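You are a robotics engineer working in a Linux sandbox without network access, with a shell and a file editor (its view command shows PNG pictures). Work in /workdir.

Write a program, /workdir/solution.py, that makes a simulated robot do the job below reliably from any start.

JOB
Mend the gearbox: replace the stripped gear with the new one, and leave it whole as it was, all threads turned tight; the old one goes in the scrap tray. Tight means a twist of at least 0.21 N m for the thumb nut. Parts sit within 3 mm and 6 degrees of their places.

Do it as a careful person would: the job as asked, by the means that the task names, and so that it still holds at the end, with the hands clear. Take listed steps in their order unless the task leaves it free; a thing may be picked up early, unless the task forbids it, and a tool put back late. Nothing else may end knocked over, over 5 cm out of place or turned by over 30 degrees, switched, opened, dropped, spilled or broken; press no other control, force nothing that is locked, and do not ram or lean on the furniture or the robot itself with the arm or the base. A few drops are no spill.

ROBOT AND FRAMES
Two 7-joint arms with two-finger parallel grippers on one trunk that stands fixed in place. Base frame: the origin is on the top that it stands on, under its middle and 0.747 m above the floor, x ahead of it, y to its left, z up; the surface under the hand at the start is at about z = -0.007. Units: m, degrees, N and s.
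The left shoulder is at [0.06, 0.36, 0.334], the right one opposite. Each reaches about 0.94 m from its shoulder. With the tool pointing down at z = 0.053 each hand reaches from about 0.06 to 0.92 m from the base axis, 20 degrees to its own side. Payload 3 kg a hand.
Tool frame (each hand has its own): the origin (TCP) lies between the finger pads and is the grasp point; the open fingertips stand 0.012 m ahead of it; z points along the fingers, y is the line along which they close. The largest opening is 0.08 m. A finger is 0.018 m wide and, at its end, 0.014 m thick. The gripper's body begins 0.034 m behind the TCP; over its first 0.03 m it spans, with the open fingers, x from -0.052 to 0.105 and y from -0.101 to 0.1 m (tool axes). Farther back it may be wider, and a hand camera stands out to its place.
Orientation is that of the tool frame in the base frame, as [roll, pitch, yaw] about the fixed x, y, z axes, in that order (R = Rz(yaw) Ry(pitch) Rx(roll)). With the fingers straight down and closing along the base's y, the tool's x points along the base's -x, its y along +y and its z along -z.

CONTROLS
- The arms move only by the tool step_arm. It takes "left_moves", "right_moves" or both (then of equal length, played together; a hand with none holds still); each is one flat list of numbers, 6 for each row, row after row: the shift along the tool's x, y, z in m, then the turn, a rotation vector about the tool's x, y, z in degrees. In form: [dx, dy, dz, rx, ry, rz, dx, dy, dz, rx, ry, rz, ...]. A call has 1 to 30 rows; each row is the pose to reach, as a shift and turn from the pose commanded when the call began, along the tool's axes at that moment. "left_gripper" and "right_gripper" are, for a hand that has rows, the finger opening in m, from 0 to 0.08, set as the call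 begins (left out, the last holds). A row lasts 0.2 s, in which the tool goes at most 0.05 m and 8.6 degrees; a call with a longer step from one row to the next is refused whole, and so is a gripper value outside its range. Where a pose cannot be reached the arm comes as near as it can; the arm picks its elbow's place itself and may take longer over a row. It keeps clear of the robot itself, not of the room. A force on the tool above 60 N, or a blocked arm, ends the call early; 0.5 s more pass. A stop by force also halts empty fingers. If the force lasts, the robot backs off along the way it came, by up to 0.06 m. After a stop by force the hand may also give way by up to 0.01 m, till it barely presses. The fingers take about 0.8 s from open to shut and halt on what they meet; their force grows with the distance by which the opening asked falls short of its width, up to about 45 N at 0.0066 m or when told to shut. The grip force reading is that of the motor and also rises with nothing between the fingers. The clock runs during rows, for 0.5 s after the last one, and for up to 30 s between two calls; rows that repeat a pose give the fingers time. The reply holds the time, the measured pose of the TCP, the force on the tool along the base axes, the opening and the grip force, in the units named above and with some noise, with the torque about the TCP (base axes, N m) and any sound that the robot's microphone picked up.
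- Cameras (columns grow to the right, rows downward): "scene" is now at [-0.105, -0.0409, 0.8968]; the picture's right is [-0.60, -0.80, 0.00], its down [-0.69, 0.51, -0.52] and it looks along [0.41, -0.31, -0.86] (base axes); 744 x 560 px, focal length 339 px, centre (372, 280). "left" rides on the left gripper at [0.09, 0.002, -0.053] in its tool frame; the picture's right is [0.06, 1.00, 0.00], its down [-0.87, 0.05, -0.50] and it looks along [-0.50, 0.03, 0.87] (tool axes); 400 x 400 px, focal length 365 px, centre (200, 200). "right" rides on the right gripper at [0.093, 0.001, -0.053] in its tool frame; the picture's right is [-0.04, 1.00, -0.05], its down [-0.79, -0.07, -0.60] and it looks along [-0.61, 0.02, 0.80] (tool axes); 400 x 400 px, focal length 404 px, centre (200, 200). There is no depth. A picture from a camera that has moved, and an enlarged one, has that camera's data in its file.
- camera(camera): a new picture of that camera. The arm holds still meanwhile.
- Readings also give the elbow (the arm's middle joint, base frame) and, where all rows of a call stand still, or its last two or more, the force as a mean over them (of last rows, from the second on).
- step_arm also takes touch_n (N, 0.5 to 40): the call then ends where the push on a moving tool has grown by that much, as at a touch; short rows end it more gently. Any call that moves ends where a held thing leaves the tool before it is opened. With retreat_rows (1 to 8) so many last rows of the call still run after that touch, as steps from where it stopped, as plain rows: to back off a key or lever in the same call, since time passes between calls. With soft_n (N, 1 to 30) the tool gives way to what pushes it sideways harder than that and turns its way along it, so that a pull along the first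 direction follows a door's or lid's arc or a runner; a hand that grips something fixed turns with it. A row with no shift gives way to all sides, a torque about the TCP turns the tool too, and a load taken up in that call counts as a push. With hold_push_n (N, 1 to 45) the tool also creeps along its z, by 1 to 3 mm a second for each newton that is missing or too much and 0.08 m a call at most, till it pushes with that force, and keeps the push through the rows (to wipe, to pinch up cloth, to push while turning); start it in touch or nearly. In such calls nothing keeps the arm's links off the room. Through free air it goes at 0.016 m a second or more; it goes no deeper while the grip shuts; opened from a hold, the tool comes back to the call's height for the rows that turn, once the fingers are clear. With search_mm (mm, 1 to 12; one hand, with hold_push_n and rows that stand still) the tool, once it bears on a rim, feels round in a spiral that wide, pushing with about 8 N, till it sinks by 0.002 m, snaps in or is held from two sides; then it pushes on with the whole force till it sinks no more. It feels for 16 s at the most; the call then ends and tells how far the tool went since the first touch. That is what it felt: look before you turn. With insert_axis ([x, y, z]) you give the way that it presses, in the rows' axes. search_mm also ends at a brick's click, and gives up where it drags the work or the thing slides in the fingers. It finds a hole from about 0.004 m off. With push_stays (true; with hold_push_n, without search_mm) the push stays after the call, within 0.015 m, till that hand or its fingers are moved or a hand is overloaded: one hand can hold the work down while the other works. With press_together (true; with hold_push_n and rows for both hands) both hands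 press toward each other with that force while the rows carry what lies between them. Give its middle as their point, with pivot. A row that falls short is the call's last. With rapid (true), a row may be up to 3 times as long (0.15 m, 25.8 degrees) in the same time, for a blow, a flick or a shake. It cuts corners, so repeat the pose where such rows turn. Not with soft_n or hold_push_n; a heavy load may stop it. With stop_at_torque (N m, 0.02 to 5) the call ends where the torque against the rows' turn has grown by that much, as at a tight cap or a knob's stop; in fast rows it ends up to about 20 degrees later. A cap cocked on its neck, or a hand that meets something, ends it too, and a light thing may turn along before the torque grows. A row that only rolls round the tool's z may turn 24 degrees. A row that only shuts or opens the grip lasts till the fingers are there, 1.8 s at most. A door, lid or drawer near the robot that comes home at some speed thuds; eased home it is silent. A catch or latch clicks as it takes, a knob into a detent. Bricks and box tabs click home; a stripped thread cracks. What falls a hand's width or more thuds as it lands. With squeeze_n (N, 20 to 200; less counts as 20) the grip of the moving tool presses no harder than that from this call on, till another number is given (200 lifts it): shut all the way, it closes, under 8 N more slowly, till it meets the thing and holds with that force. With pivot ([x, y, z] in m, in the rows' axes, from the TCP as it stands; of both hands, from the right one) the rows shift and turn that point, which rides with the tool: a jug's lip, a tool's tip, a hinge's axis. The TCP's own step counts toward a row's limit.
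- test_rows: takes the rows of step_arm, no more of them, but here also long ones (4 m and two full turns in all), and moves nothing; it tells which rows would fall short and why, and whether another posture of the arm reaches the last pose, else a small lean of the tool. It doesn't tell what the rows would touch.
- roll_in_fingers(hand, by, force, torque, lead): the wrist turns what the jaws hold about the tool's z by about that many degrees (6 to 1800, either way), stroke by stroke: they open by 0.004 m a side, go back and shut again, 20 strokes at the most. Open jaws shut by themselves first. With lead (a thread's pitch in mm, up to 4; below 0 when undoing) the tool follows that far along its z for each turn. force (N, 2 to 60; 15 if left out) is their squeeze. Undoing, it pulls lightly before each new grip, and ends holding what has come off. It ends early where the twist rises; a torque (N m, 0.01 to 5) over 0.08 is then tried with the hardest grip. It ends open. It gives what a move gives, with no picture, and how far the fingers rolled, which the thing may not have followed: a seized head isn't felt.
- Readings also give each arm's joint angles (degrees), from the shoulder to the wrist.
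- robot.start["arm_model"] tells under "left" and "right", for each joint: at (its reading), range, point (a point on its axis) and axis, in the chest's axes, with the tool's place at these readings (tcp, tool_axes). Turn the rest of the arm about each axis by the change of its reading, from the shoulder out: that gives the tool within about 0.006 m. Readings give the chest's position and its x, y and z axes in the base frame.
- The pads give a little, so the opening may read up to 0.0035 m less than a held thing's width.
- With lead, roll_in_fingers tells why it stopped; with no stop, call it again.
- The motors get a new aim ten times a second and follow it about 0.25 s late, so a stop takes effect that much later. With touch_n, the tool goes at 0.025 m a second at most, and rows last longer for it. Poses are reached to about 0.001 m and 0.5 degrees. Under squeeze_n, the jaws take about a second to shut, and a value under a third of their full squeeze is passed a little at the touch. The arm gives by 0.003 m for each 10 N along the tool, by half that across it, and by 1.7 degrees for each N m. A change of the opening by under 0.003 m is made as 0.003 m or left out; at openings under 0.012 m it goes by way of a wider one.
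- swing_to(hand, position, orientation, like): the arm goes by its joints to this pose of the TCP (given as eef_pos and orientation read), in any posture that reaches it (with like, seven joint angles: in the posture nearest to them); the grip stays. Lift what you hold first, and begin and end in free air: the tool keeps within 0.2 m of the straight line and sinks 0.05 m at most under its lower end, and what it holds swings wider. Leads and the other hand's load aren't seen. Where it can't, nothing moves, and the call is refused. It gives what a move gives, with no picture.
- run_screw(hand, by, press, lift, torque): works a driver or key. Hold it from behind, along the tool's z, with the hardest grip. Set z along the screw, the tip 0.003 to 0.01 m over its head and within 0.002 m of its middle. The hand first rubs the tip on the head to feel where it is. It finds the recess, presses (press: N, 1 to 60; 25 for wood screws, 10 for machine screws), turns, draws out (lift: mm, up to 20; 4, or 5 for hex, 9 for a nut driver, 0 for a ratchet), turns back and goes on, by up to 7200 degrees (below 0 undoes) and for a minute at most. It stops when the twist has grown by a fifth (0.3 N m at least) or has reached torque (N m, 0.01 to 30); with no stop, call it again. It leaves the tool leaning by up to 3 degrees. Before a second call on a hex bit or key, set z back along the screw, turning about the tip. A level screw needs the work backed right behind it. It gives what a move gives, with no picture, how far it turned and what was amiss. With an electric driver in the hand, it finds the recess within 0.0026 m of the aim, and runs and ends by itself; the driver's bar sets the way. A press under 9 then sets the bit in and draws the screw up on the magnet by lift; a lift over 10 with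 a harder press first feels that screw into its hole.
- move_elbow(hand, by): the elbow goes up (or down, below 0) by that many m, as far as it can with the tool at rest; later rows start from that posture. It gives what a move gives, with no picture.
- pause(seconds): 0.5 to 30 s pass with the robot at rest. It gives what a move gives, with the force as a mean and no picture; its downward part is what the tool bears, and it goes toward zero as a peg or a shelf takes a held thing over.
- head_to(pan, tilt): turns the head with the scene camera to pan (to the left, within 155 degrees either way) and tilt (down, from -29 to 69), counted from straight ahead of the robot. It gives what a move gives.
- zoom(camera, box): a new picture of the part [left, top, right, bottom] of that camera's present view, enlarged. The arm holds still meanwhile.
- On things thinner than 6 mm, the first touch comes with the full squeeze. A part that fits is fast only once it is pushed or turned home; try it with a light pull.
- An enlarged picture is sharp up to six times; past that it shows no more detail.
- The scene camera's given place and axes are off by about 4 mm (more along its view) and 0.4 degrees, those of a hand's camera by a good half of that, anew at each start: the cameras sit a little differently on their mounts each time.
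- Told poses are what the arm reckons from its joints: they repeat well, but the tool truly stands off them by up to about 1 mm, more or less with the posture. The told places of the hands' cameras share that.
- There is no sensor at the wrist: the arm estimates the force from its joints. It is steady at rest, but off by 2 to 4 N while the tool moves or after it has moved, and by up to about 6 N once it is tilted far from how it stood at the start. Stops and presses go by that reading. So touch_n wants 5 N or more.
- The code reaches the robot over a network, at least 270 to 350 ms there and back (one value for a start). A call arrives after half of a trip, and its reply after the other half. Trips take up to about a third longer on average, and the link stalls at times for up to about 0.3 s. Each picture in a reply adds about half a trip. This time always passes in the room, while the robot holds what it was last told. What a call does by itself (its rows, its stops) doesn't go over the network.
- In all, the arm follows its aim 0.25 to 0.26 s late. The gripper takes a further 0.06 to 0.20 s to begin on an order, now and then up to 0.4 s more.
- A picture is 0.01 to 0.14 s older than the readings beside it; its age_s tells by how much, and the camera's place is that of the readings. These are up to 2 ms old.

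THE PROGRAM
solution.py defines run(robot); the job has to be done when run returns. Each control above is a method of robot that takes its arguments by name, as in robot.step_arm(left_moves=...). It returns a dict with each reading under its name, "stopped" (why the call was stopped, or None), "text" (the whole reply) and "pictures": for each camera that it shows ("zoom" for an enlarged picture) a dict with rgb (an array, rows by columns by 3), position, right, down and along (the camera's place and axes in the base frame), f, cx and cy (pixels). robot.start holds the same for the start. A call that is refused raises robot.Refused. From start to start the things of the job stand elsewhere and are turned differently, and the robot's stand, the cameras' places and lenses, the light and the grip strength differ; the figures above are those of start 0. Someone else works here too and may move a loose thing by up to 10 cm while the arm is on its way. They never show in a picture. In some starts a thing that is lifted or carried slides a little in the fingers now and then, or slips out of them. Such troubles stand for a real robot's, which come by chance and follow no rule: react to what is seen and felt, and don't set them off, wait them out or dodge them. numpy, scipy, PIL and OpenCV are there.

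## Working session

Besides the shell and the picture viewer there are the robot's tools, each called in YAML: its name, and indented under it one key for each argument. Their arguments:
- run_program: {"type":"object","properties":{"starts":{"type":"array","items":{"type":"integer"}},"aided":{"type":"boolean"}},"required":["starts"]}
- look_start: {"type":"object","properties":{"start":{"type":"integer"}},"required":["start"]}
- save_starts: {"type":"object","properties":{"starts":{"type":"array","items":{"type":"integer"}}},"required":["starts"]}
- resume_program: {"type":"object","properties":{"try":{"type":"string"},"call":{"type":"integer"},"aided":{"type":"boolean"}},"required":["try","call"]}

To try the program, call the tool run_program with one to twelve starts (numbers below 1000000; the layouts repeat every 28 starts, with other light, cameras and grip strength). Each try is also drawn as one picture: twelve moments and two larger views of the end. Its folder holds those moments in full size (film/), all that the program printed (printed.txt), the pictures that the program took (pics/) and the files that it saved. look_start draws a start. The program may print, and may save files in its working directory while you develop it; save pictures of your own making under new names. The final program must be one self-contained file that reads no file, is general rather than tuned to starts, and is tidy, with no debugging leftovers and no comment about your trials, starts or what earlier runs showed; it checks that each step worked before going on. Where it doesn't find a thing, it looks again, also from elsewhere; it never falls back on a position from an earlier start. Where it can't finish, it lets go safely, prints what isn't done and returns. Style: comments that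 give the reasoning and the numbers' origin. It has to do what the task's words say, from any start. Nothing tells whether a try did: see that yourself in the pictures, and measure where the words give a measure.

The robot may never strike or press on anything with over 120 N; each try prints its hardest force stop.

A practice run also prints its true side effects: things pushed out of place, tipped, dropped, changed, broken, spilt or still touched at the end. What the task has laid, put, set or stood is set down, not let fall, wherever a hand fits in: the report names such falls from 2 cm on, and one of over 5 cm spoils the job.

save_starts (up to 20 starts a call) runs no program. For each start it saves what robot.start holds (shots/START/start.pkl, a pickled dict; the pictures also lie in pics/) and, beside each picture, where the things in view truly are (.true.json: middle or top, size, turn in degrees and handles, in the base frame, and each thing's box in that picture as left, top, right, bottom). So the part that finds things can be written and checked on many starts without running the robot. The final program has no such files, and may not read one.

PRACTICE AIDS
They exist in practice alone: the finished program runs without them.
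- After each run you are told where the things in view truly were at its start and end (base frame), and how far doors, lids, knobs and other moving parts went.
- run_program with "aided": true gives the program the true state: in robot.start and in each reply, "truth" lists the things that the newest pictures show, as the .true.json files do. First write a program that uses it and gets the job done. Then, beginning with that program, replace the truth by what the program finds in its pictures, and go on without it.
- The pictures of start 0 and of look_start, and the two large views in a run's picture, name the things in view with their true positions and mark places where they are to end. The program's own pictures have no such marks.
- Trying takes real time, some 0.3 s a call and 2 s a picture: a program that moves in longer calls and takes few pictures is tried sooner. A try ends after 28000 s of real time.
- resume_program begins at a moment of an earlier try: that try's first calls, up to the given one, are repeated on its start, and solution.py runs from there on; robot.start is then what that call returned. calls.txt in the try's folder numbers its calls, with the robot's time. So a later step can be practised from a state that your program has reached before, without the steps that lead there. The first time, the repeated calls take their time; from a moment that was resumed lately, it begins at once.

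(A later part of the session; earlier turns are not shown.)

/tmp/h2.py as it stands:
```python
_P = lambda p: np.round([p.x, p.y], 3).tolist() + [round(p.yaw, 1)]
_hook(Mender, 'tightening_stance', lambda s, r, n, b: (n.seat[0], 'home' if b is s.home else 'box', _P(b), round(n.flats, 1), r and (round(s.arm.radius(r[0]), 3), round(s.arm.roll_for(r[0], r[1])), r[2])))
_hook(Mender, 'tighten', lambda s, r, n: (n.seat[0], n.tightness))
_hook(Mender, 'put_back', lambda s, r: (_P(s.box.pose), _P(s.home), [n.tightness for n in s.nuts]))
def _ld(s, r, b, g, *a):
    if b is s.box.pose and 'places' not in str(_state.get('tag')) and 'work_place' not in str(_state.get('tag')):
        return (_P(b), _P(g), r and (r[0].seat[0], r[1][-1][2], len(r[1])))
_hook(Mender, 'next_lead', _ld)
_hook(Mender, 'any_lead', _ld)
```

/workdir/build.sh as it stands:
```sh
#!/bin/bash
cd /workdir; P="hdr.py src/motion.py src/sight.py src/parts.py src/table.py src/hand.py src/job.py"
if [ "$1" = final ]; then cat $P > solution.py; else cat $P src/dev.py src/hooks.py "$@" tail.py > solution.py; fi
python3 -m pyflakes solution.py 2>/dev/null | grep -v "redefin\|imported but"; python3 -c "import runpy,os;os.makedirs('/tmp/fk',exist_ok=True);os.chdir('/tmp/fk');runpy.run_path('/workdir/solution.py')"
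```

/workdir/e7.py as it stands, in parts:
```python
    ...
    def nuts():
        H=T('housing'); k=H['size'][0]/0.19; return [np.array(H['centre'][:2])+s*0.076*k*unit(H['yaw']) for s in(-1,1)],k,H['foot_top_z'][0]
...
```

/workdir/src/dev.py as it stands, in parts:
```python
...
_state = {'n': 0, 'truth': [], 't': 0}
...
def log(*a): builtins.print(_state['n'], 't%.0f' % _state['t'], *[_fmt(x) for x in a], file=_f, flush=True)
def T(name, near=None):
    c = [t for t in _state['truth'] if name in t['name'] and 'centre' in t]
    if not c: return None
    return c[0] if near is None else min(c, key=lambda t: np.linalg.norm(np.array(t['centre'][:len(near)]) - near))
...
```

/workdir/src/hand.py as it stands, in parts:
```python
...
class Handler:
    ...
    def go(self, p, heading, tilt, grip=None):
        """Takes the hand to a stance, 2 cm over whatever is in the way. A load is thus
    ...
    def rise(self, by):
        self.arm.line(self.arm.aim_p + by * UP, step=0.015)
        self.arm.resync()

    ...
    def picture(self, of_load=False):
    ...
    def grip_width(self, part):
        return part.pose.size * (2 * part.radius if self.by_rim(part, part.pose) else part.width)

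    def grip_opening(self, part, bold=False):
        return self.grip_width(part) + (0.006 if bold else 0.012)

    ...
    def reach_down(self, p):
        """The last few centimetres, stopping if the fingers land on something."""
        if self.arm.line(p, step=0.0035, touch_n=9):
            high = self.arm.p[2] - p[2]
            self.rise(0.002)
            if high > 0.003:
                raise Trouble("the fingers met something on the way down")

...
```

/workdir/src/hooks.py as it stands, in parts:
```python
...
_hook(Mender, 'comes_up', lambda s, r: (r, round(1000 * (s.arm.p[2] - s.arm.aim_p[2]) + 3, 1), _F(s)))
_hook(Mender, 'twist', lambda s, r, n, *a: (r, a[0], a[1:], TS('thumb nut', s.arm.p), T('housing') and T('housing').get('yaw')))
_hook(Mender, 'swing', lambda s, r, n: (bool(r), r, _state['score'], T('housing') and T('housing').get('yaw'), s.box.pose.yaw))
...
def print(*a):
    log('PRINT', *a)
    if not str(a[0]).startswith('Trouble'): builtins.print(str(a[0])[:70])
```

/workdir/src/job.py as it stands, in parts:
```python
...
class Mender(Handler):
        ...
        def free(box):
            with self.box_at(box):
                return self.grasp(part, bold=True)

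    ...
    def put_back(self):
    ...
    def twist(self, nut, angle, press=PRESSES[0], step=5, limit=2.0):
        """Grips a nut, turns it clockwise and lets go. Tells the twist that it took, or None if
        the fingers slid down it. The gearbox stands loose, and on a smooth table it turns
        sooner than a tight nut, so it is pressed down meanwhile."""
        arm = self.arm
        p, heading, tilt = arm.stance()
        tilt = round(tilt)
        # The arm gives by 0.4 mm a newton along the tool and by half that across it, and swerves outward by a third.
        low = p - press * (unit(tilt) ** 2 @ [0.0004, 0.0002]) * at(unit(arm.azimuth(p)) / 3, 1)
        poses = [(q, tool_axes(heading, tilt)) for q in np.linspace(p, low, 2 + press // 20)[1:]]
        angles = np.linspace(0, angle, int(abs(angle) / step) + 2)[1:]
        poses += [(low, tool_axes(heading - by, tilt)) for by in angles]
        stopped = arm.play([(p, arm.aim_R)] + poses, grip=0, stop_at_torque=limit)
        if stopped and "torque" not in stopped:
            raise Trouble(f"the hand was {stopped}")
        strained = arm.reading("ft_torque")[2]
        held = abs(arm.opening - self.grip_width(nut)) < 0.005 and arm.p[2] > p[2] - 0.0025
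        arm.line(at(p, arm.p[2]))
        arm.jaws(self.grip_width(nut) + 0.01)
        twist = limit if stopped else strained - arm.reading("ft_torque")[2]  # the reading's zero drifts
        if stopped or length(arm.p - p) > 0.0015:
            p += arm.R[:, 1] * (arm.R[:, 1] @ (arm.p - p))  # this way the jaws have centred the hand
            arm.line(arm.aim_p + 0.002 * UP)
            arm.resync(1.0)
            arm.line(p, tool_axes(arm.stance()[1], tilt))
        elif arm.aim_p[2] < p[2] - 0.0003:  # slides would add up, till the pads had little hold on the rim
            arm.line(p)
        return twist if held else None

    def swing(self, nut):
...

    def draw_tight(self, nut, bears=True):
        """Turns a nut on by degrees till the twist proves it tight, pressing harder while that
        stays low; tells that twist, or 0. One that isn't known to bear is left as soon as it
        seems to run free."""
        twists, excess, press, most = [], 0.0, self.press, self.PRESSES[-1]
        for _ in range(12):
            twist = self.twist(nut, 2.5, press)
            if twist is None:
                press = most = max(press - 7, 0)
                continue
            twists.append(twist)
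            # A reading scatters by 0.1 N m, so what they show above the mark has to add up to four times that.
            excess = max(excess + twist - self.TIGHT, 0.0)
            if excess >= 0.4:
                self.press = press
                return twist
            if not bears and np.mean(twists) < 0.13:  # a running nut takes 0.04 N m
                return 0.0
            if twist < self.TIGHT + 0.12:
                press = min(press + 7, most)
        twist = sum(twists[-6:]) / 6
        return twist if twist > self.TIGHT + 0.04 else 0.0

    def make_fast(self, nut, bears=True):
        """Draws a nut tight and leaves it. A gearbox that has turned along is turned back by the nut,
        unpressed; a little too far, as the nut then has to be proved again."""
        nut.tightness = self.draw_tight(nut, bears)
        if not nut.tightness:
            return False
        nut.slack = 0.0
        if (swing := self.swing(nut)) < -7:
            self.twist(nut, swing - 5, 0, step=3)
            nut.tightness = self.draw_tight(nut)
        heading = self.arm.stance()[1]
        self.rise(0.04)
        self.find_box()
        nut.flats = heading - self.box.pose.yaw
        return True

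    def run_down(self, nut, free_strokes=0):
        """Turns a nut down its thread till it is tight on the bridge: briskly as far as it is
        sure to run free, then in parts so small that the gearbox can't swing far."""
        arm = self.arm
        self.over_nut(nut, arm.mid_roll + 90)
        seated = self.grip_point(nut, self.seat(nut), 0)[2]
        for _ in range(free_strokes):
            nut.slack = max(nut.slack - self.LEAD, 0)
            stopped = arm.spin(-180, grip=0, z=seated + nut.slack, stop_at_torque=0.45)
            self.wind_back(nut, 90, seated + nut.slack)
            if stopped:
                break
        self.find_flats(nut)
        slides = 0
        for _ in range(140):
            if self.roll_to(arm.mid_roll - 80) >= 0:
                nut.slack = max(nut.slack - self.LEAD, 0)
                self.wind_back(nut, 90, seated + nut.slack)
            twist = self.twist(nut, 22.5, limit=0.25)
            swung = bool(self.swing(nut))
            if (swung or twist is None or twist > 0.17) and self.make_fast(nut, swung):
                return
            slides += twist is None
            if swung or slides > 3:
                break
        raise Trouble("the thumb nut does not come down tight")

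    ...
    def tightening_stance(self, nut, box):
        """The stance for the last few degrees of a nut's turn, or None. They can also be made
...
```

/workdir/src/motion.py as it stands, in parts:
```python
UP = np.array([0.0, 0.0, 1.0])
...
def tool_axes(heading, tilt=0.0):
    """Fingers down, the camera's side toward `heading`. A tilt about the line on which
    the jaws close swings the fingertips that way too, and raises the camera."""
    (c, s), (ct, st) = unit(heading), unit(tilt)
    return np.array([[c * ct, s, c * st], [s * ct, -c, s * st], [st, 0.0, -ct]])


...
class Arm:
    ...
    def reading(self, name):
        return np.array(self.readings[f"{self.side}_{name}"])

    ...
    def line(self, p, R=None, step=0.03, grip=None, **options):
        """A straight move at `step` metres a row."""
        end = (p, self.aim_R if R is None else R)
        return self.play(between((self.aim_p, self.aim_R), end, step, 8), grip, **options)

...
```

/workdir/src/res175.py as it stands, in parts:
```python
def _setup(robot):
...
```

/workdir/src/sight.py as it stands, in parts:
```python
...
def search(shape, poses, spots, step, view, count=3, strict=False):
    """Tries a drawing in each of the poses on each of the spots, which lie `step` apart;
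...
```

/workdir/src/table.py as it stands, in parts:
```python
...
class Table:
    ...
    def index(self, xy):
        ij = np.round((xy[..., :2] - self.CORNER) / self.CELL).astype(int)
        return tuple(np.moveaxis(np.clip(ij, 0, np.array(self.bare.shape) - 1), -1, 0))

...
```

```bash
cd /workdir && d=$(ls -d runs/0*_start175 | tail -1); echo $d; cut -c1-130 $d/log.txt | grep -v "refine\|stance" | head -40
```

```text
runs/054_start175
32 t1308 measure_box gearbox err[-0.4 0.4 0.2] yaw-0.0 lean0/0 0.9954 [0.189,0.09,0.094] [-0.0011,0.004,0.0013,-0.1186,0.1776,0.09
32 t1308 [[-0.076,0.0809],[0.076,0.0809]]
34 t1325 next_lead [0.402,-0.358,-96.8] [0.265,-0.357,-155] [0.076,50,29]
34 t1325 next_lead [0.402,-0.358,-96.8] [0.265,-0.357,-155] [0.076,50,29]
44 t1352 walk 0.0021
44 t1352 put_back [0.263,-0.356,-154.9] [0.265,-0.357,-155] [0.4,0]
50 t1365 twist 0.29 2.5 [16] T(thumb nut [0.194,-0.388,0.085] y3.0 t0) -155
55 t1371 twist 0.33 2.5 [23] T(thumb nut [0.194,-0.388,0.085] y2.0 t0) -155
60 t1377 twist 0.17 2.5 [23] T(thumb nut [0.194,-0.388,0.085] y2.0 t0) -155
65 t1384 twist None 2.5 [30] T(thumb nut [0.194,-0.388,0.085] y1.0 t0) -155
70 t1390 twist 0.24 2.5 [23] T(thumb nut [0.194,-0.388,0.085] y1.0 t0) -155
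75 t1396 twist 0.19 2.5 [23] T(thumb nut [0.194,-0.388,0.085] y1.0 t0) -155
80 t1402 twist 0.24 2.5 [23] T(thumb nut [0.194,-0.388,0.085] y1.0 t0) -155
85 t1408 twist 0.17 2.5 [23] T(thumb nut [0.194,-0.388,0.085] y1.0 t0) -155
89 t1415 twist 0.13 2.5 [23] T(thumb nut [0.194,-0.388,0.085] y1.0 t0) -155
93 t1420 twist 0.16 2.5 [23] T(thumb nut [0.194,-0.388,0.085] y1.0 t0) -155
98 t1426 twist 0.16 2.5 [23] T(thumb nut [0.194,-0.388,0.085] y1.0 t0) -155
103 t1432 twist -0.01 2.5 [23] T(thumb nut [0.194,-0.388,0.085] y1.0 t0) -155
103 t1432 draw_tight 0 16
108 t1442 work_place right 0 [0.12,-0.075,0,50]
108 t1442 next_lead [0.263,-0.356,-155] [0.383,-0.431,-105] [0.076,50,29]
120 t1473 next_lead [0.361,-0.429,-92] [0.383,-0.431,-105] [-0.076,10,7]
132 t1498 walk 0.0054
159 t1545 measure_box gearbox err[-0.0 -0.2 0.6] yaw0.4 lean0/0 0.9914 [0.189,0.09,0.094] [-0.0012,0.0039,0.0017,-0.0926,0.1552,0.
174 t1581 twist 0.25 22.5 [] T(thumb nut [0.363,-0.499,0.085] y46.0 t0) -106
175 t1581 swing False 0 0.52 -106 -105.6
179 t1587 twist 0.37 2.5 [16] T(thumb nut [0.363,-0.499,0.085] y46.0 t0) -106
183 t1592 twist 0.37 2.5 [16] T(thumb nut [0.363,-0.499,0.085] y45.0 t0) -106
187 t1597 twist 0.51 2.5 [16] T(thumb nut [0.363,-0.499,0.085] y44.0 t0) -106
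187 t1597 draw_tight 0.51 16
188 t1597 swing False 0 0.47 -106 -105.6
193 t1608 tighten 0.076 0.51
193 t1608 PRINT X a thumb nut does not get tight
```

```bash
cd /workdir && cat > /tmp/exp.py <<'EOF'
def run(robot):
    M = _setup(robot); arm = M.arm
    M.put_back(); nut = M.nuts[1]
    p, heading, tilt = M.tightening_stance(nut, M.box.pose)
    M.go(p + 0.035 * UP, heading, tilt, grip=M.grip_opening(nut)); M.reach_down(p)
    rel = lambda: T('thumb nut', arm.p)['yaw']
    M.picture(); y0 = rel()
    for press, off in ((0, 0), (9, 0), (16, 0), (23, 0), (0, -8), (9, -8), (16, -8), (9, 8), (9, -16), (4, 0)):
        arm.line(p, tool_axes(heading + off + rel() - y0, tilt)); out = []
        for _ in range(3):
            n = _state['n']; out.append(M.twist(nut, 2.5, press))
        M.picture()
        log('EXP', press, off, out, rel(), T('housing')['yaw'])
    M.rise(0.04)
EOF
./build.sh /tmp/h2.py src/res175.py /tmp/exp.py && echo ok
```

```text
ok
```

resume_program:
  try: "048_start175"
  call: 654
  aided: true

```text
start 175: the program ran to its end; ended at 1519 s after 176 calls; force stops 0; side effects: none; picture: runs/055_start175/film.png
truly, at the start (base frame, m): gearbox housing middle [0.265, -0.357, 0.044], turned -155.0 degrees; step gear middle [0.279, -0.351, 0.049], turned -155.0 degrees; new gear middle [0.342, -0.505, 0.007], turned 144.0 degrees; gear bridge middle [0.265, -0.357, 0.072], turned -155.0 degrees; thumb nut middle [0.334, -0.325, 0.086], turned 80.0 degrees; stripped gear middle [0.246, -0.366, 0.054], turned -155.0 degrees; gearbox leaflet middle [0.583, -0.268, 0.121], turned -89.0 degrees
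truly, at the end (base frame, m): gearbox housing middle [0.262, -0.356, 0.044], turned -155.0 degrees; step gear middle [0.276, -0.35, 0.049], turned -155.0 degrees; new gear middle [0.243, -0.365, 0.054], turned -155.0 degrees; gear bridge middle [0.263, -0.356, 0.071], turned -155.0 degrees; thumb nut middle [0.331, -0.325, 0.085], turned 8.0 degrees; thumb nut middle [0.194, -0.388, 0.085], turned -11.0 degrees; scrap tray middle [0.363, -0.631, 0.011], turned -85.0 degrees; gearbox leaflet middle [0.583, -0.268, 0.121], turned -89.0 degrees
truly, parts that move: motor pinion turns from 0 (shut) to 360 (open) degrees: -0 at the start, -0 to -0 on the way, -0 at the end
```

```bash
cd /workdir && d=$(ls -d runs/0*_start175 | tail -1); echo $d; grep -E "EXP|Error" $d/log.txt; grep stop_at_torque $d/trace.txt | awk '{print $1,$5,$6,$7,$8,$9}'; echo; grep stop_at_torque runs/054_start175/trace.txt | awk '{print $1,$5,$6,$7,$8,$9}' | head -12
```

```text
runs/055_start175
60 t1375 EXP 0 0 [0.34,0.45,0.39] -1 -155
71 t1389 EXP 9 0 [0.47,0.36,0.41] -4 -155
83 t1404 EXP 16 0 [0.34,0.37,0.27] -5 -155
100 t1424 EXP 23 0 [0.31,0.38,0.19] -6 -155
111 t1438 EXP 0 -8 [0.49,0.28,0.44] -7 -155
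124 t1453 EXP 9 -8 [0.43,0.34,0.29] -8 -155
138 t1470 EXP 16 -8 [0.29,0.23,0.25] -8 -155
151 t1486 EXP 9 8 [0.08,0.5,0.53] -9 -155
164 t1502 EXP 9 -16 [0.2,0.25,0.15] -9 -155
175 t1516 EXP 4 0 [0.51,0.42,0.37] -11 -155
51 [0.1942,-0.3887,0.0969] [179.8,-50.1,154.5] [-4.7,-0.2,2.2] [-0.03,-0.08,0.41] 0.0279
54 [0.1942,-0.3887,0.0968] [179.8,-50.2,152.3] [-5.3,-0.7,3.5] [-0.13,-0.31,0.48] 0.0279
57 [0.1944,-0.3891,0.0968] [-180.0,-50.2,149.5] [-3.6,0.3,2.2] [-0.12,-0.13,0.52] 0.0282
62 [0.1944,-0.3891,0.0967] [180.0,-50.1,149.6] [-0.9,-1.6,9.0] [-0.05,-0.01,0.55] 0.0277
65 [0.1946,-0.3892,0.0965] [-180.0,-50.2,147.0] [-3.2,-2.5,10.1] [-0.2,-0.1,0.48] 0.0282
68 [0.1945,-0.389,0.0964] [-179.6,-50.2,144.3] [-1.3,-3.8,9.5] [-0.21,0.21,0.59] 0.0284
73 [0.1947,-0.3892,0.0968] [-180.0,-50.1,146.4] [0.1,-2.0,20.7] [0.05,-0.11,0.41] 0.0282
76 [0.1947,-0.3892,0.0963] [-180.0,-50.2,143.9] [-1.5,-3.2,15.7] [0.06,-0.01,0.46] 0.0284
80 [0.1947,-0.3893,0.0965] [179.9,-50.2,141.1] [-1.0,-0.9,20.5] [-0.01,-0.04,0.39] 0.0286
85 [0.1941,-0.3886,0.0945] [180.0,-50.2,145.3] [1.3,-1.0,22.7] [-0.03,-0.21,0.33] 0.0282
90 [0.1942,-0.389,0.0944] [179.9,-50.3,143.0] [1.3,0.7,18.4] [-0.01,-0.28,0.51] 0.0286
95 [0.1945,-0.3889,0.0948] [-179.8,-50.1,139.9] [1.9,4.1,21.7] [0.05,-0.02,0.45] 0.0288
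102 [0.1946,-0.3892,0.0968] [-179.9,-49.9,136.7] [-2.2,-4.3,2.2] [-0.15,-0.24,0.66] 0.0288
105 [0.1943,-0.3889,0.0967] [-179.9,-49.8,133.9] [-2.0,-2.7,2.0] [-0.3,-0.14,0.49] 0.029
108 [0.194,-0.3886,0.0967] [-179.9,-50.0,131.5] [-4.0,-1.4,1.6] [-0.13,-0.21,0.53] 0.0293
113 [0.1946,-0.3891,0.0966] [-179.8,-50.2,135.6] [-3.7,-2.9,14.7] [-0.09,0.02,0.52] 0.0288
116 [0.1942,-0.3892,0.0961] [179.9,-50.1,133.0] [-4.0,-2.3,14.0] [-0.05,0.0,0.44] 0.029
120 [0.1944,-0.3893,0.096] [-179.8,-50.0,130.5] [-2.7,-2.9,10.2] [-0.19,0.13,0.43] 0.0293
126 [0.1943,-0.389,0.0953] [-179.9,-50.2,134.4] [-0.3,0.0,17.0] [0.03,0.08,0.35] 0.029
130 [0.1943,-0.3889,0.0954] [179.8,-50.1,131.8] [-0.7,-0.4,21.1] [-0.12,0.17,0.27] 0.0293
134 [0.1942,-0.3891,0.0956] [-179.9,-49.9,129.1] [-1.7,-0.6,18.9] [-0.17,-0.07,0.32] 0.0293
140 [0.194,-0.3888,0.0966] [179.5,-50.1,150.7] [-3.6,1.3,15.7] [0.06,-0.23,0.27] 0.0273
143 [0.1946,-0.3887,0.0961] [179.9,-49.7,148.4] [-2.2,-1.6,8.3] [-0.31,-0.14,0.64] 0.0273
147 [0.1949,-0.3889,0.096] [-179.8,-49.7,145.7] [0.3,-1.4,9.4] [-0.31,-0.01,0.63] 0.0275
153 [0.1941,-0.389,0.0965] [179.6,-50.0,125.5] [0.1,0.0,14.5] [-0.13,-0.14,0.13] 0.0293
156 [0.1941,-0.3889,0.0962] [179.7,-50.0,122.9] [-3.3,-1.9,7.9] [-0.02,0.0,0.24] 0.0293
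160 [0.194,-0.3889,0.096] [179.6,-50.2,120.6] [-3.2,0.2,10.0] [0.05,-0.14,0.09] 0.029
166 [0.1947,-0.3889,0.0966] [180.0,-49.9,141.8] [-1.6,1.5,4.2] [-0.08,0.06,0.55] 0.0279
169 [0.1947,-0.389,0.0964] [-180.0,-49.9,139.0] [-1.2,-3.3,4.7] [-0.18,0.07,0.63] 0.0284
172 [0.1947,-0.3891,0.0963] [180.0,-49.9,136.6] [-2.0,-3.0,4.4] [-0.08,0.0,0.57] 0.0286

47 [0.1944,-0.388,0.096] [-180.0,-50.1,154.2] [-2.6,2.1,18.8] [-0.19,-0.26,0.37] 0.0282
51 [0.1942,-0.3882,0.0945] [-180.0,-50.1,151.9] [1.9,0.3,18.5] [-0.22,-0.09,0.46] 0.0284
56 [0.1947,-0.3884,0.0949] [-179.9,-49.5,149.2] [1.9,1.4,22.2] [-0.09,-0.26,0.45] 0.0286
61 [0.1943,-0.3882,0.0928] [179.9,-50.0,146.8] [2.9,-0.3,21.2] [-0.07,-0.46,0.39] 0.0288
66 [0.1945,-0.3883,0.095] [-180.0,-50.4,143.9] [0.3,3.3,22.5] [-0.04,-0.25,0.41] 0.029
71 [0.1946,-0.3883,0.0951] [179.8,-50.1,141.5] [1.8,1.4,24.6] [-0.19,-0.21,0.45] 0.0293
76 [0.1944,-0.3882,0.0951] [179.9,-50.0,138.9] [3.8,-1.0,18.9] [0.08,0.13,0.28] 0.0293
81 [0.1942,-0.3882,0.0954] [179.8,-50.1,136.7] [-0.5,3.9,22.9] [-0.1,-0.21,0.21] 0.0293
86 [0.1946,-0.3882,0.0952] [-179.9,-49.7,133.5] [0.1,1.6,23.2] [-0.19,-0.31,0.07] 0.0293
90 [0.1944,-0.3884,0.0953] [179.7,-49.7,131.8] [1.0,1.8,20.3] [-0.19,-0.08,0.11] 0.0293
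94 [0.1947,-0.3885,0.0953] [-179.9,-49.9,128.7] [2.9,6.3,24.8] [-0.08,-0.19,0.05] 0.029
99 [0.1947,-0.3885,0.0952] [179.5,-50.0,126.4] [2.7,0.5,20.4] [0.09,-0.23,-0.01] 0.0288
```

```bash
cd /workdir && cat > tw3.py <<'EOF'
import glob,re,numpy as np,sys
W=lambda a:(a+180)%360-180
D=[];S=[]
for f in sorted(glob.glob('runs/0[3456]*/log.txt')):
    if not int(sys.argv[1])<=int(f[5:8])<=int(sys.argv[2]): continue
    tr={}
    for l in open(f[:-7]+'trace.txt'):
        w=l.split()
        if w[2]=='step_arm':
            try: tr[int(w[0])]=(w[3],*[eval(x) for x in w[4:9]])
            except Exception: pass
    seq=[]
    for l in open(f):
        if ' draw_tight ' in l:
            if seq: S.append((f[5:-8],seq,l.split()[3]))
            seq=[]
        m=re.search(r'^(\d+) \S+ twist (\S+) 2.5 \[(.*?)\] T\(thumb nut \S+ y(\S+) \S+ (\S+)',l)
        if m and m[5]!='None':
            n=int(m[1])
            while 'stop_at_torque' not in tr[n][0]: n-=1
            k=max(i for i in tr if i<n)
            seq.append((tr[n][5],tr[n][2][2]-float(m[4]),float(m[5]),float(m[3]),m[2],abs(tr[n][2][1]),1000*(tr[k][1][2]-tr[n][1][2])))
            b=min(seq,key=lambda q:q[0])
            if len(seq)>1: D.append((1000*(seq[-1][0]-b[0]),W(b[1]-seq[-1][1]),W(seq[-2][2]-seq[-1][2])))
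D=np.array(D)
for a in np.arange(0,1.6,0.22):
    d=D[abs(D[:,0]-a)<0.11]
    if len(d): print('rise %.2f n %d slip'%(a,len(d)),np.round(np.percentile(d[:,1],[5,50,95]),1),'box turn/twist %.1f'%d[:,2].mean())
print(len(S))
for r,s,res in S:
    w=np.array([q[0] for q in s])
    if len(sys.argv)>3 and len(s)>=int(sys.argv[3]) or len(sys.argv)==3 and (w-np.minimum.accumulate(w))[:-1].max(initial=0)>0.0005 and s[0][5]<28:
        print(r,'t%.0f'%s[0][5],res,' '.join('%s/%d/%.1f'%(q[4],q[3],1000*(q[0]-w[0])) for q in s),'box',W(s[-1][2]-s[0][2]))
EOF
python3 tw3.py 35 53 | cut -c1-230
```

```text
rise 0.00 n 486 slip [-0.7  0.4  1.7] box turn/twist 0.4
rise 0.22 n 57 slip [-0.   1.2  3.3] box turn/twist 0.1
rise 0.44 n 25 slip [0.5 2.7 4.9] box turn/twist 0.1
rise 0.66 n 25 slip [ 1.7  4.2 12.2] box turn/twist 0.0
rise 0.88 n 11 slip [4.2 6.  8.8] box turn/twist 0.1
rise 1.10 n 7 slip [ 8.3 14.8 15.5] box turn/twist 0.1
rise 1.32 n 2 slip [12.9 13.6 14.3] box turn/twist 0.0
rise 1.54 n 2 slip [-77.7 -77.2 -76.7] box turn/twist 0.5
452
035_start96 t0 True 0.32/16/0.0 0.45/23/0.0 0.1/23/0.0 None/30/0.5 0.53/23/0.8 box 0.0
035_start96 t20 True 0.38/23/0.0 0.36/23/0.6 0.37/23/0.6 box 0.0
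035_start99 t10 True 0.39/30/0.0 0.33/30/0.4 0.27/30/0.5 0.39/30/0.8 box 0.0
037_start106 t25 True 0.57/30/0.0 None/30/0.7 0.49/23/0.5 box -2.0
038_start113 t0 True 0.29/23/0.0 0.33/30/0.0 0.42/23/1.6 0.53/23/1.6 box -1.0
038_start120 t15 True None/23/0.0 0.33/16/0.2 0.38/16/0.4 0.27/16/0.8 0.32/16/1.0 box 0.0
041_start132 t0 True 0.13/9/0.0 0.17/16/0.0 0.28/23/0.0 0.42/30/0.0 0.23/30/0.6 0.34/30/0.8 box 0.0
041_start132 t0 True 0.25/30/0.0 0.24/30/0.0 0.24/30/0.4 0.37/30/0.8 0.46/30/0.8 box 0.0
041_start132 t14 False 0.24/23/0.0 None/30/0.4 0.36/23/0.4 0.22/23/0.5 0.14/23/0.7 0.26/23/0.7 0.28/23/0.7 0.19/23/0.7 0.3/23/0.7 -0.08/23/0.7 0.29/23/0.7 0.2/23/0.7 box 0.0
041_start132 t15 True 0.28/30/0.0 None/30/0.2 0.37/23/0.4 0.32/23/0.8 0.31/23/0.9 box 0.0
```

```bash
cd /workdir && python3 - <<'EOF'
s=open('src/job.py').read()
def rep(a,b):
    global s
    assert s.count(a)==1,a; s=s.replace(a,b)
rep('''        """Grips a nut, turns it clockwise and lets go. Tells the twist that it took, or None if
        the fingers slid down it. The gearbox stands loose, and on a smooth table it turns
        sooner than a tight nut, so it is pressed down meanwhile."""
''','''        """Grips a nut, turns it clockwise and lets go. Tells the twist that it took (None if the
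        fingers slid down it) and the grip's width. The gearbox stands loose, and on a smooth
        table it turns sooner than a tight nut, so it is pressed down meanwhile."""
''')
rep('''        strained = arm.reading("ft_torque")[2]
        held = abs(arm.opening - self.grip_width(nut)) < 0.005 and arm.p[2] > p[2] - 0.0025
''','''        strained, width = arm.reading("ft_torque")[2], arm.opening
        held = abs(width - self.grip_width(nut)) < 0.005 and arm.p[2] > p[2] - 0.0018
''')
rep("        return twist if held else None\n","        return (twist if held else None), width\n")
rep("            twist = self.twist(nut, 22.5, limit=0.25)\n","            twist, _ = self.twist(nut, 22.5, limit=0.25)\n")
i=s.index("    def draw_tight("); j=s.index("    def make_fast(")
s=s[:i]+'''    def draw_tight(self, nut, bears=True):
        """Turns a nut on by degrees till the twist proves it tight; tells that twist, or 0. While it
        stays low the hand presses harder, but less if the pads slip, as the press uses up their
        hold. A nut that isn't known to bear is left as soon as it seems to run free."""
        arm = self.arm
        twists, excess, press, most = [], 0.0, self.press, self.PRESSES[-1]
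        narrowest, on_flats = np.inf, arm.aim_R
        for _ in range(14):
            R = arm.aim_R
            twist, width = self.twist(nut, 2.5, press)
            if twist is not None:
                twists.append(twist)
                # A reading scatters by 0.1 N m, so what they show above the mark has to add up to four times that.
                excess = max(excess + twist - self.TIGHT, 0.0)
                if excess >= 0.4:
                    self.press = press
                    return twist
                if not bears and np.mean(twists) < 0.13:  # a running nut takes 0.04 N m
                    return 0.0
                if width <= narrowest:
                    narrowest, on_flats = width, R
            if twist is None or width > narrowest + 0.0005:  # wider by that, 4 degrees round toward a corner
                press = most = max(press - 7, self.PRESSES[0])
                arm.line(arm.aim_p, on_flats)
                narrowest = np.inf
            elif twist < self.TIGHT + 0.12:
                press = min(press + 7, most)
        twist = sum(twists[-6:]) / 6
        return twist if twist > self.TIGHT + 0.04 else 0.0

'''+s[j:]
open('src/job.py','w').write(s)
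h=open('src/hooks.py').read().replace("lambda s, r, n, *a: (r, a[0], a[1:]","lambda s, r, n, *a: (r[0], a[0], a[1:]")
open('src/hooks.py','w').write(h)
EOF
./build.sh /tmp/h2.py src/res175.py && echo ok
```

```text
ok
```

resume_program:
  try: "048_start175"
  call: 654
  aided: true

```text
start 175: the program ran to its end; ended at 1383 s after 64 calls; force stops 0; side effects: none; picture: runs/056_start175/film.png
truly, at the start (base frame, m): gearbox housing middle [0.265, -0.357, 0.044], turned -155.0 degrees; step gear middle [0.279, -0.351, 0.049], turned -155.0 degrees; new gear middle [0.342, -0.505, 0.007], turned 144.0 degrees; gear bridge middle [0.265, -0.357, 0.072], turned -155.0 degrees; thumb nut middle [0.334, -0.325, 0.086], turned 80.0 degrees; stripped gear middle [0.246, -0.366, 0.054], turned -155.0 degrees; gearbox leaflet middle [0.583, -0.268, 0.121], turned -89.0 degrees
truly, at the end (base frame, m): gearbox housing middle [0.263, -0.356, 0.044], turned -155.0 degrees; step gear middle [0.277, -0.35, 0.049], turned -155.0 degrees; new gear middle [0.244, -0.365, 0.054], turned -155.0 degrees; gear bridge middle [0.264, -0.356, 0.071], turned -154.0 degrees; thumb nut middle [0.332, -0.324, 0.085], turned 9.0 degrees; thumb nut middle [0.195, -0.389, 0.085], turned 0.0 degrees; stripped gear middle [0.363, -0.631, 0.011], turned 179.0 degrees; scrap tray top [0.363, -0.631, 0.001], turned -85.0 degrees; gearbox leaflet middle [0.583, -0.268, 0.121], turned -89.0 degrees; scrap tray middle [0.363, -0.631, 0.011], turned -85.0 degrees
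truly, parts that move: motor pinion turns from 0 (shut) to 360 (open) degrees: -0 at the start, -0 to -0 on the way, -0 at the end
```

```bash
cd /workdir && d=$(ls -d runs/0*_start175 | tail -1); echo $d; cut -c1-130 $d/log.txt | grep -v "refine\|stance\|next_lead" | head -40
```

```text
runs/056_start175
32 t1308 measure_box gearbox err[-0.4 0.3 0.4] yaw0.0 lean0/0 0.9944 [0.189,0.09,0.094] [-0.0011,0.0041,0.0011,-0.0739,0.1994,0.08
32 t1308 [[-0.076,0.0809],[0.076,0.0809]]
46 t1353 walk 0.0021
46 t1353 put_back [0.264,-0.356,-154.6] [0.265,-0.357,-155] [0.4,0]
52 t1366 twist 0.41 2.5 [16] T(thumb nut [0.195,-0.389,0.085] y2.0 t0) -155
56 t1370 twist 0.4 2.5 [16] T(thumb nut [0.195,-0.389,0.085] y1.0 t0) -155
60 t1375 twist 0.42 2.5 [16] T(thumb nut [0.195,-0.389,0.085] y0.0 t0) -155
60 t1375 draw_tight 0.42 16
61 t1375 swing False 0 0.15 -155 -154.6
64 t1382 tighten 0.076 0.42
64 t1382 finish T(thumb nut [0.332,-0.324,0.085] y9.0 t0) T(thumb nut [0.195,-0.389,0.085] y0.0 t0) T(housing [0.263,-0.356,0.044]
```

```bash
cd /workdir && cat > /tmp/exp.py <<'EOF'
def run(robot):
    M = _setup(robot); arm = M.arm
    M.put_back(); nut = M.nuts[1]
    p, heading, tilt = M.tightening_stance(nut, M.box.pose)
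    M.go(p + 0.035 * UP, heading, tilt, grip=M.grip_opening(nut)); M.reach_down(p)
    rel = lambda: T('thumb nut', arm.p)['yaw']
    M.picture(); y0 = rel()
    for press, off in ((30, 0), (23, -8), (30, 8), (16, -16), (30, 16), (23, -24)):
        arm.line(p, tool_axes(heading + off + rel() - y0, tilt)); M.press = press
        r = M.draw_tight(nut)
        M.picture()
        log('EXP', press, off, r, rel(), T('housing')['yaw'])
    M.rise(0.04)
EOF
./build.sh /tmp/h2.py src/res175.py /tmp/exp.py && echo ok
```

```text
ok
```

resume_program:
  try: "048_start175"
  call: 654
  aided: true

```text
start 175: the program ran to its end; ended at 1721 s after 324 calls; force stops 0; side effects: none; picture: runs/057_start175/film.png
truly, at the start (base frame, m): gearbox housing middle [0.265, -0.357, 0.044], turned -155.0 degrees; step gear middle [0.279, -0.351, 0.049], turned -155.0 degrees; new gear middle [0.342, -0.505, 0.007], turned 144.0 degrees; gear bridge middle [0.265, -0.357, 0.072], turned -155.0 degrees; thumb nut middle [0.334, -0.325, 0.086], turned 80.0 degrees; stripped gear middle [0.246, -0.366, 0.054], turned -155.0 degrees; gearbox leaflet middle [0.583, -0.268, 0.121], turned -89.0 degrees
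truly, at the end (base frame, m): gearbox housing middle [0.261, -0.355, 0.044], turned -155.0 degrees; step gear middle [0.274, -0.349, 0.049], turned -155.0 degrees; new gear middle [0.241, -0.364, 0.054], turned -155.0 degrees; gear bridge middle [0.261, -0.355, 0.071], turned -155.0 degrees; thumb nut middle [0.192, -0.387, 0.085], turned -3.0 degrees; scrap tray middle [0.363, -0.631, 0.011], turned -85.0 degrees; gearbox leaflet middle [0.583, -0.268, 0.121], turned -89.0 degrees
truly, parts that move: motor pinion turns from 0 (shut) to 360 (open) degrees: -0 at the start, -0 to -0 on the way, -0 at the end
```

```bash
cd /workdir && d=$(ls -d runs/0*_start175 | tail -1); echo $d; grep -E "EXP|Error" $d/log.txt; python3 tw3.py 57 57 1 | grep start | cut -c1-260
```

```text
runs/057_start175
74 t1391 EXP 30 0 0.41 0 -155
139 t1474 EXP 23 -8 0 -1 -154
167 t1510 EXP 30 8 0.39 -3 -155
221 t1584 EXP 16 -16 0 -3 -155
272 t1649 EXP 30 16 0.38 -4 -155
323 t1719 EXP 23 -24 0 -3 -155
057_start175 t50 0.41 None/30/0.0 0.33/23/0.0 0.35/23/0.2 None/23/0.4 0.41/16/-0.7 box 0.0
057_start175 t50 0 0.21/23/0.0 None/30/0.5 0.2/23/0.0 0.19/23/0.0 0.13/23/0.3 0.23/23/0.3 None/23/0.3 0.25/16/0.0 0.22/16/0.0 0.27/16/0.3 0.21/16/0.0 0.1/16/0.0 0.24/16/0.0 0.02/16/-0.2 box 1.0
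057_start175 t50 0.39 None/30/0.0 0.21/23/0.2 0.24/23/0.2 0.33/23/0.4 0.38/23/0.9 0.39/16/0.2 box -1.0
057_start175 t50 0 0.15/16/0.0 None/23/0.0 0.19/16/0.0 0.26/16/0.0 0.1/16/-0.3 -0.03/16/-0.3 0.06/16/-0.7 0.03/16/-0.9 -0.07/16/-1.4 -0.01/16/-1.6 -0.01/16/-1.8 -0.16/16/-1.8 0/16/-2.0 -0.15/16/-2.0 box 0.0
057_start175 t50 0.38 None/30/0.0 None/23/-0.9 -0.13/16/-0.9 -0.11/16/-1.4 -0.07/16/-1.8 0.26/16/-1.8 0.33/16/-1.8 0.26/16/-1.6 0.2/16/-1.4 0.23/16/-0.9 0.38/9/-2.0 box 0.0
057_start175 t50 0 None/23/0.0 -0.07/16/0.0 0/16/-0.4 0.02/16/-0.9 -0.11/16/-0.9 -0.15/16/-1.1 0.09/16/-1.1 -0.07/16/-1.1 -0.1/16/-1.1 -0.1/16/-1.1 0.01/16/-1.3 0.05/16/-1.3 -0.18/16/-1.3 -0.22/16/-1.3 box 0.0
```

```bash
cd /workdir && cat > tw4.py <<'EOF'
import sys; sys.argv=sys.argv[:3]+['99']
exec(open('tw3.py').read().replace("D=np.array(D)\n","D=np.zeros((0,3))\n"))
O=lambda q:(q[1]-22.5+22.5)%45-22.5
A=np.array([(O(q),1000*(q[0]-min(x[0] for r2,s2,_ in S if r2==r for x in s2 if x[0]>.02))) for r,s,res in S for q in s if q[0]>.02])
print('width by offset',[(a,round(float(np.median(A[abs(A[:,0]-a)<2,1])),1)) for a in range(-20,21,4) if (abs(A[:,0]-a)<2).any()])
P=[1,10,25,50,75,90,99]
print('tilted first',np.round(np.percentile([O(s[0]) for r,s,res in S if s[0][5]>4],P),1))
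print('upright first',np.round(np.percentile([O(s[0]) for r,s,res in S if s[0][5]<4 and res not in('0','False')],P),1))
print('upright last',np.round(np.percentile([O(s[-1]) for r,s,res in S if s[0][5]<4 and res not in('0','False')],P),1))
print([(r,round(O(s[0])),round(s[0][5])) for r,s,res in S if abs(O(s[0]))>9 and (len(s)>1 or res not in('0','False'))])
EOF
python3 tw4.py 37 49
```

```text
331
width by offset [(-20, 2.1), (-16, 1.9), (-12, 1.6), (-8, 1.0), (-4, 0.5), (0, 0.0), (4, 0.6), (8, 1.1), (12, 1.6), (16, 1.9), (20, 2.0)]
tilted first [-12.9  -3.9  -2.5  -1.1  -0.6  -0.2   5.5]
upright first [-14.4  -1.3  -0.4   0.    0.3   0.5  12.6]
upright last [-16.2  -2.   -1.2  -0.7  -0.3   0.3   1.1]
[('038_start113', -18, 50), ('041_start132', -10, 14), ('041_start132', 22, 0), ('041_start132', -15, 1), ('041_start132', 14, 14), ('041_start132', 20, 0), ('041_start132', 15, 0), ('041_start132', -20, 1)]
```

```bash
cd /workdir && ./build.sh && echo ok
```

```text
ok
```

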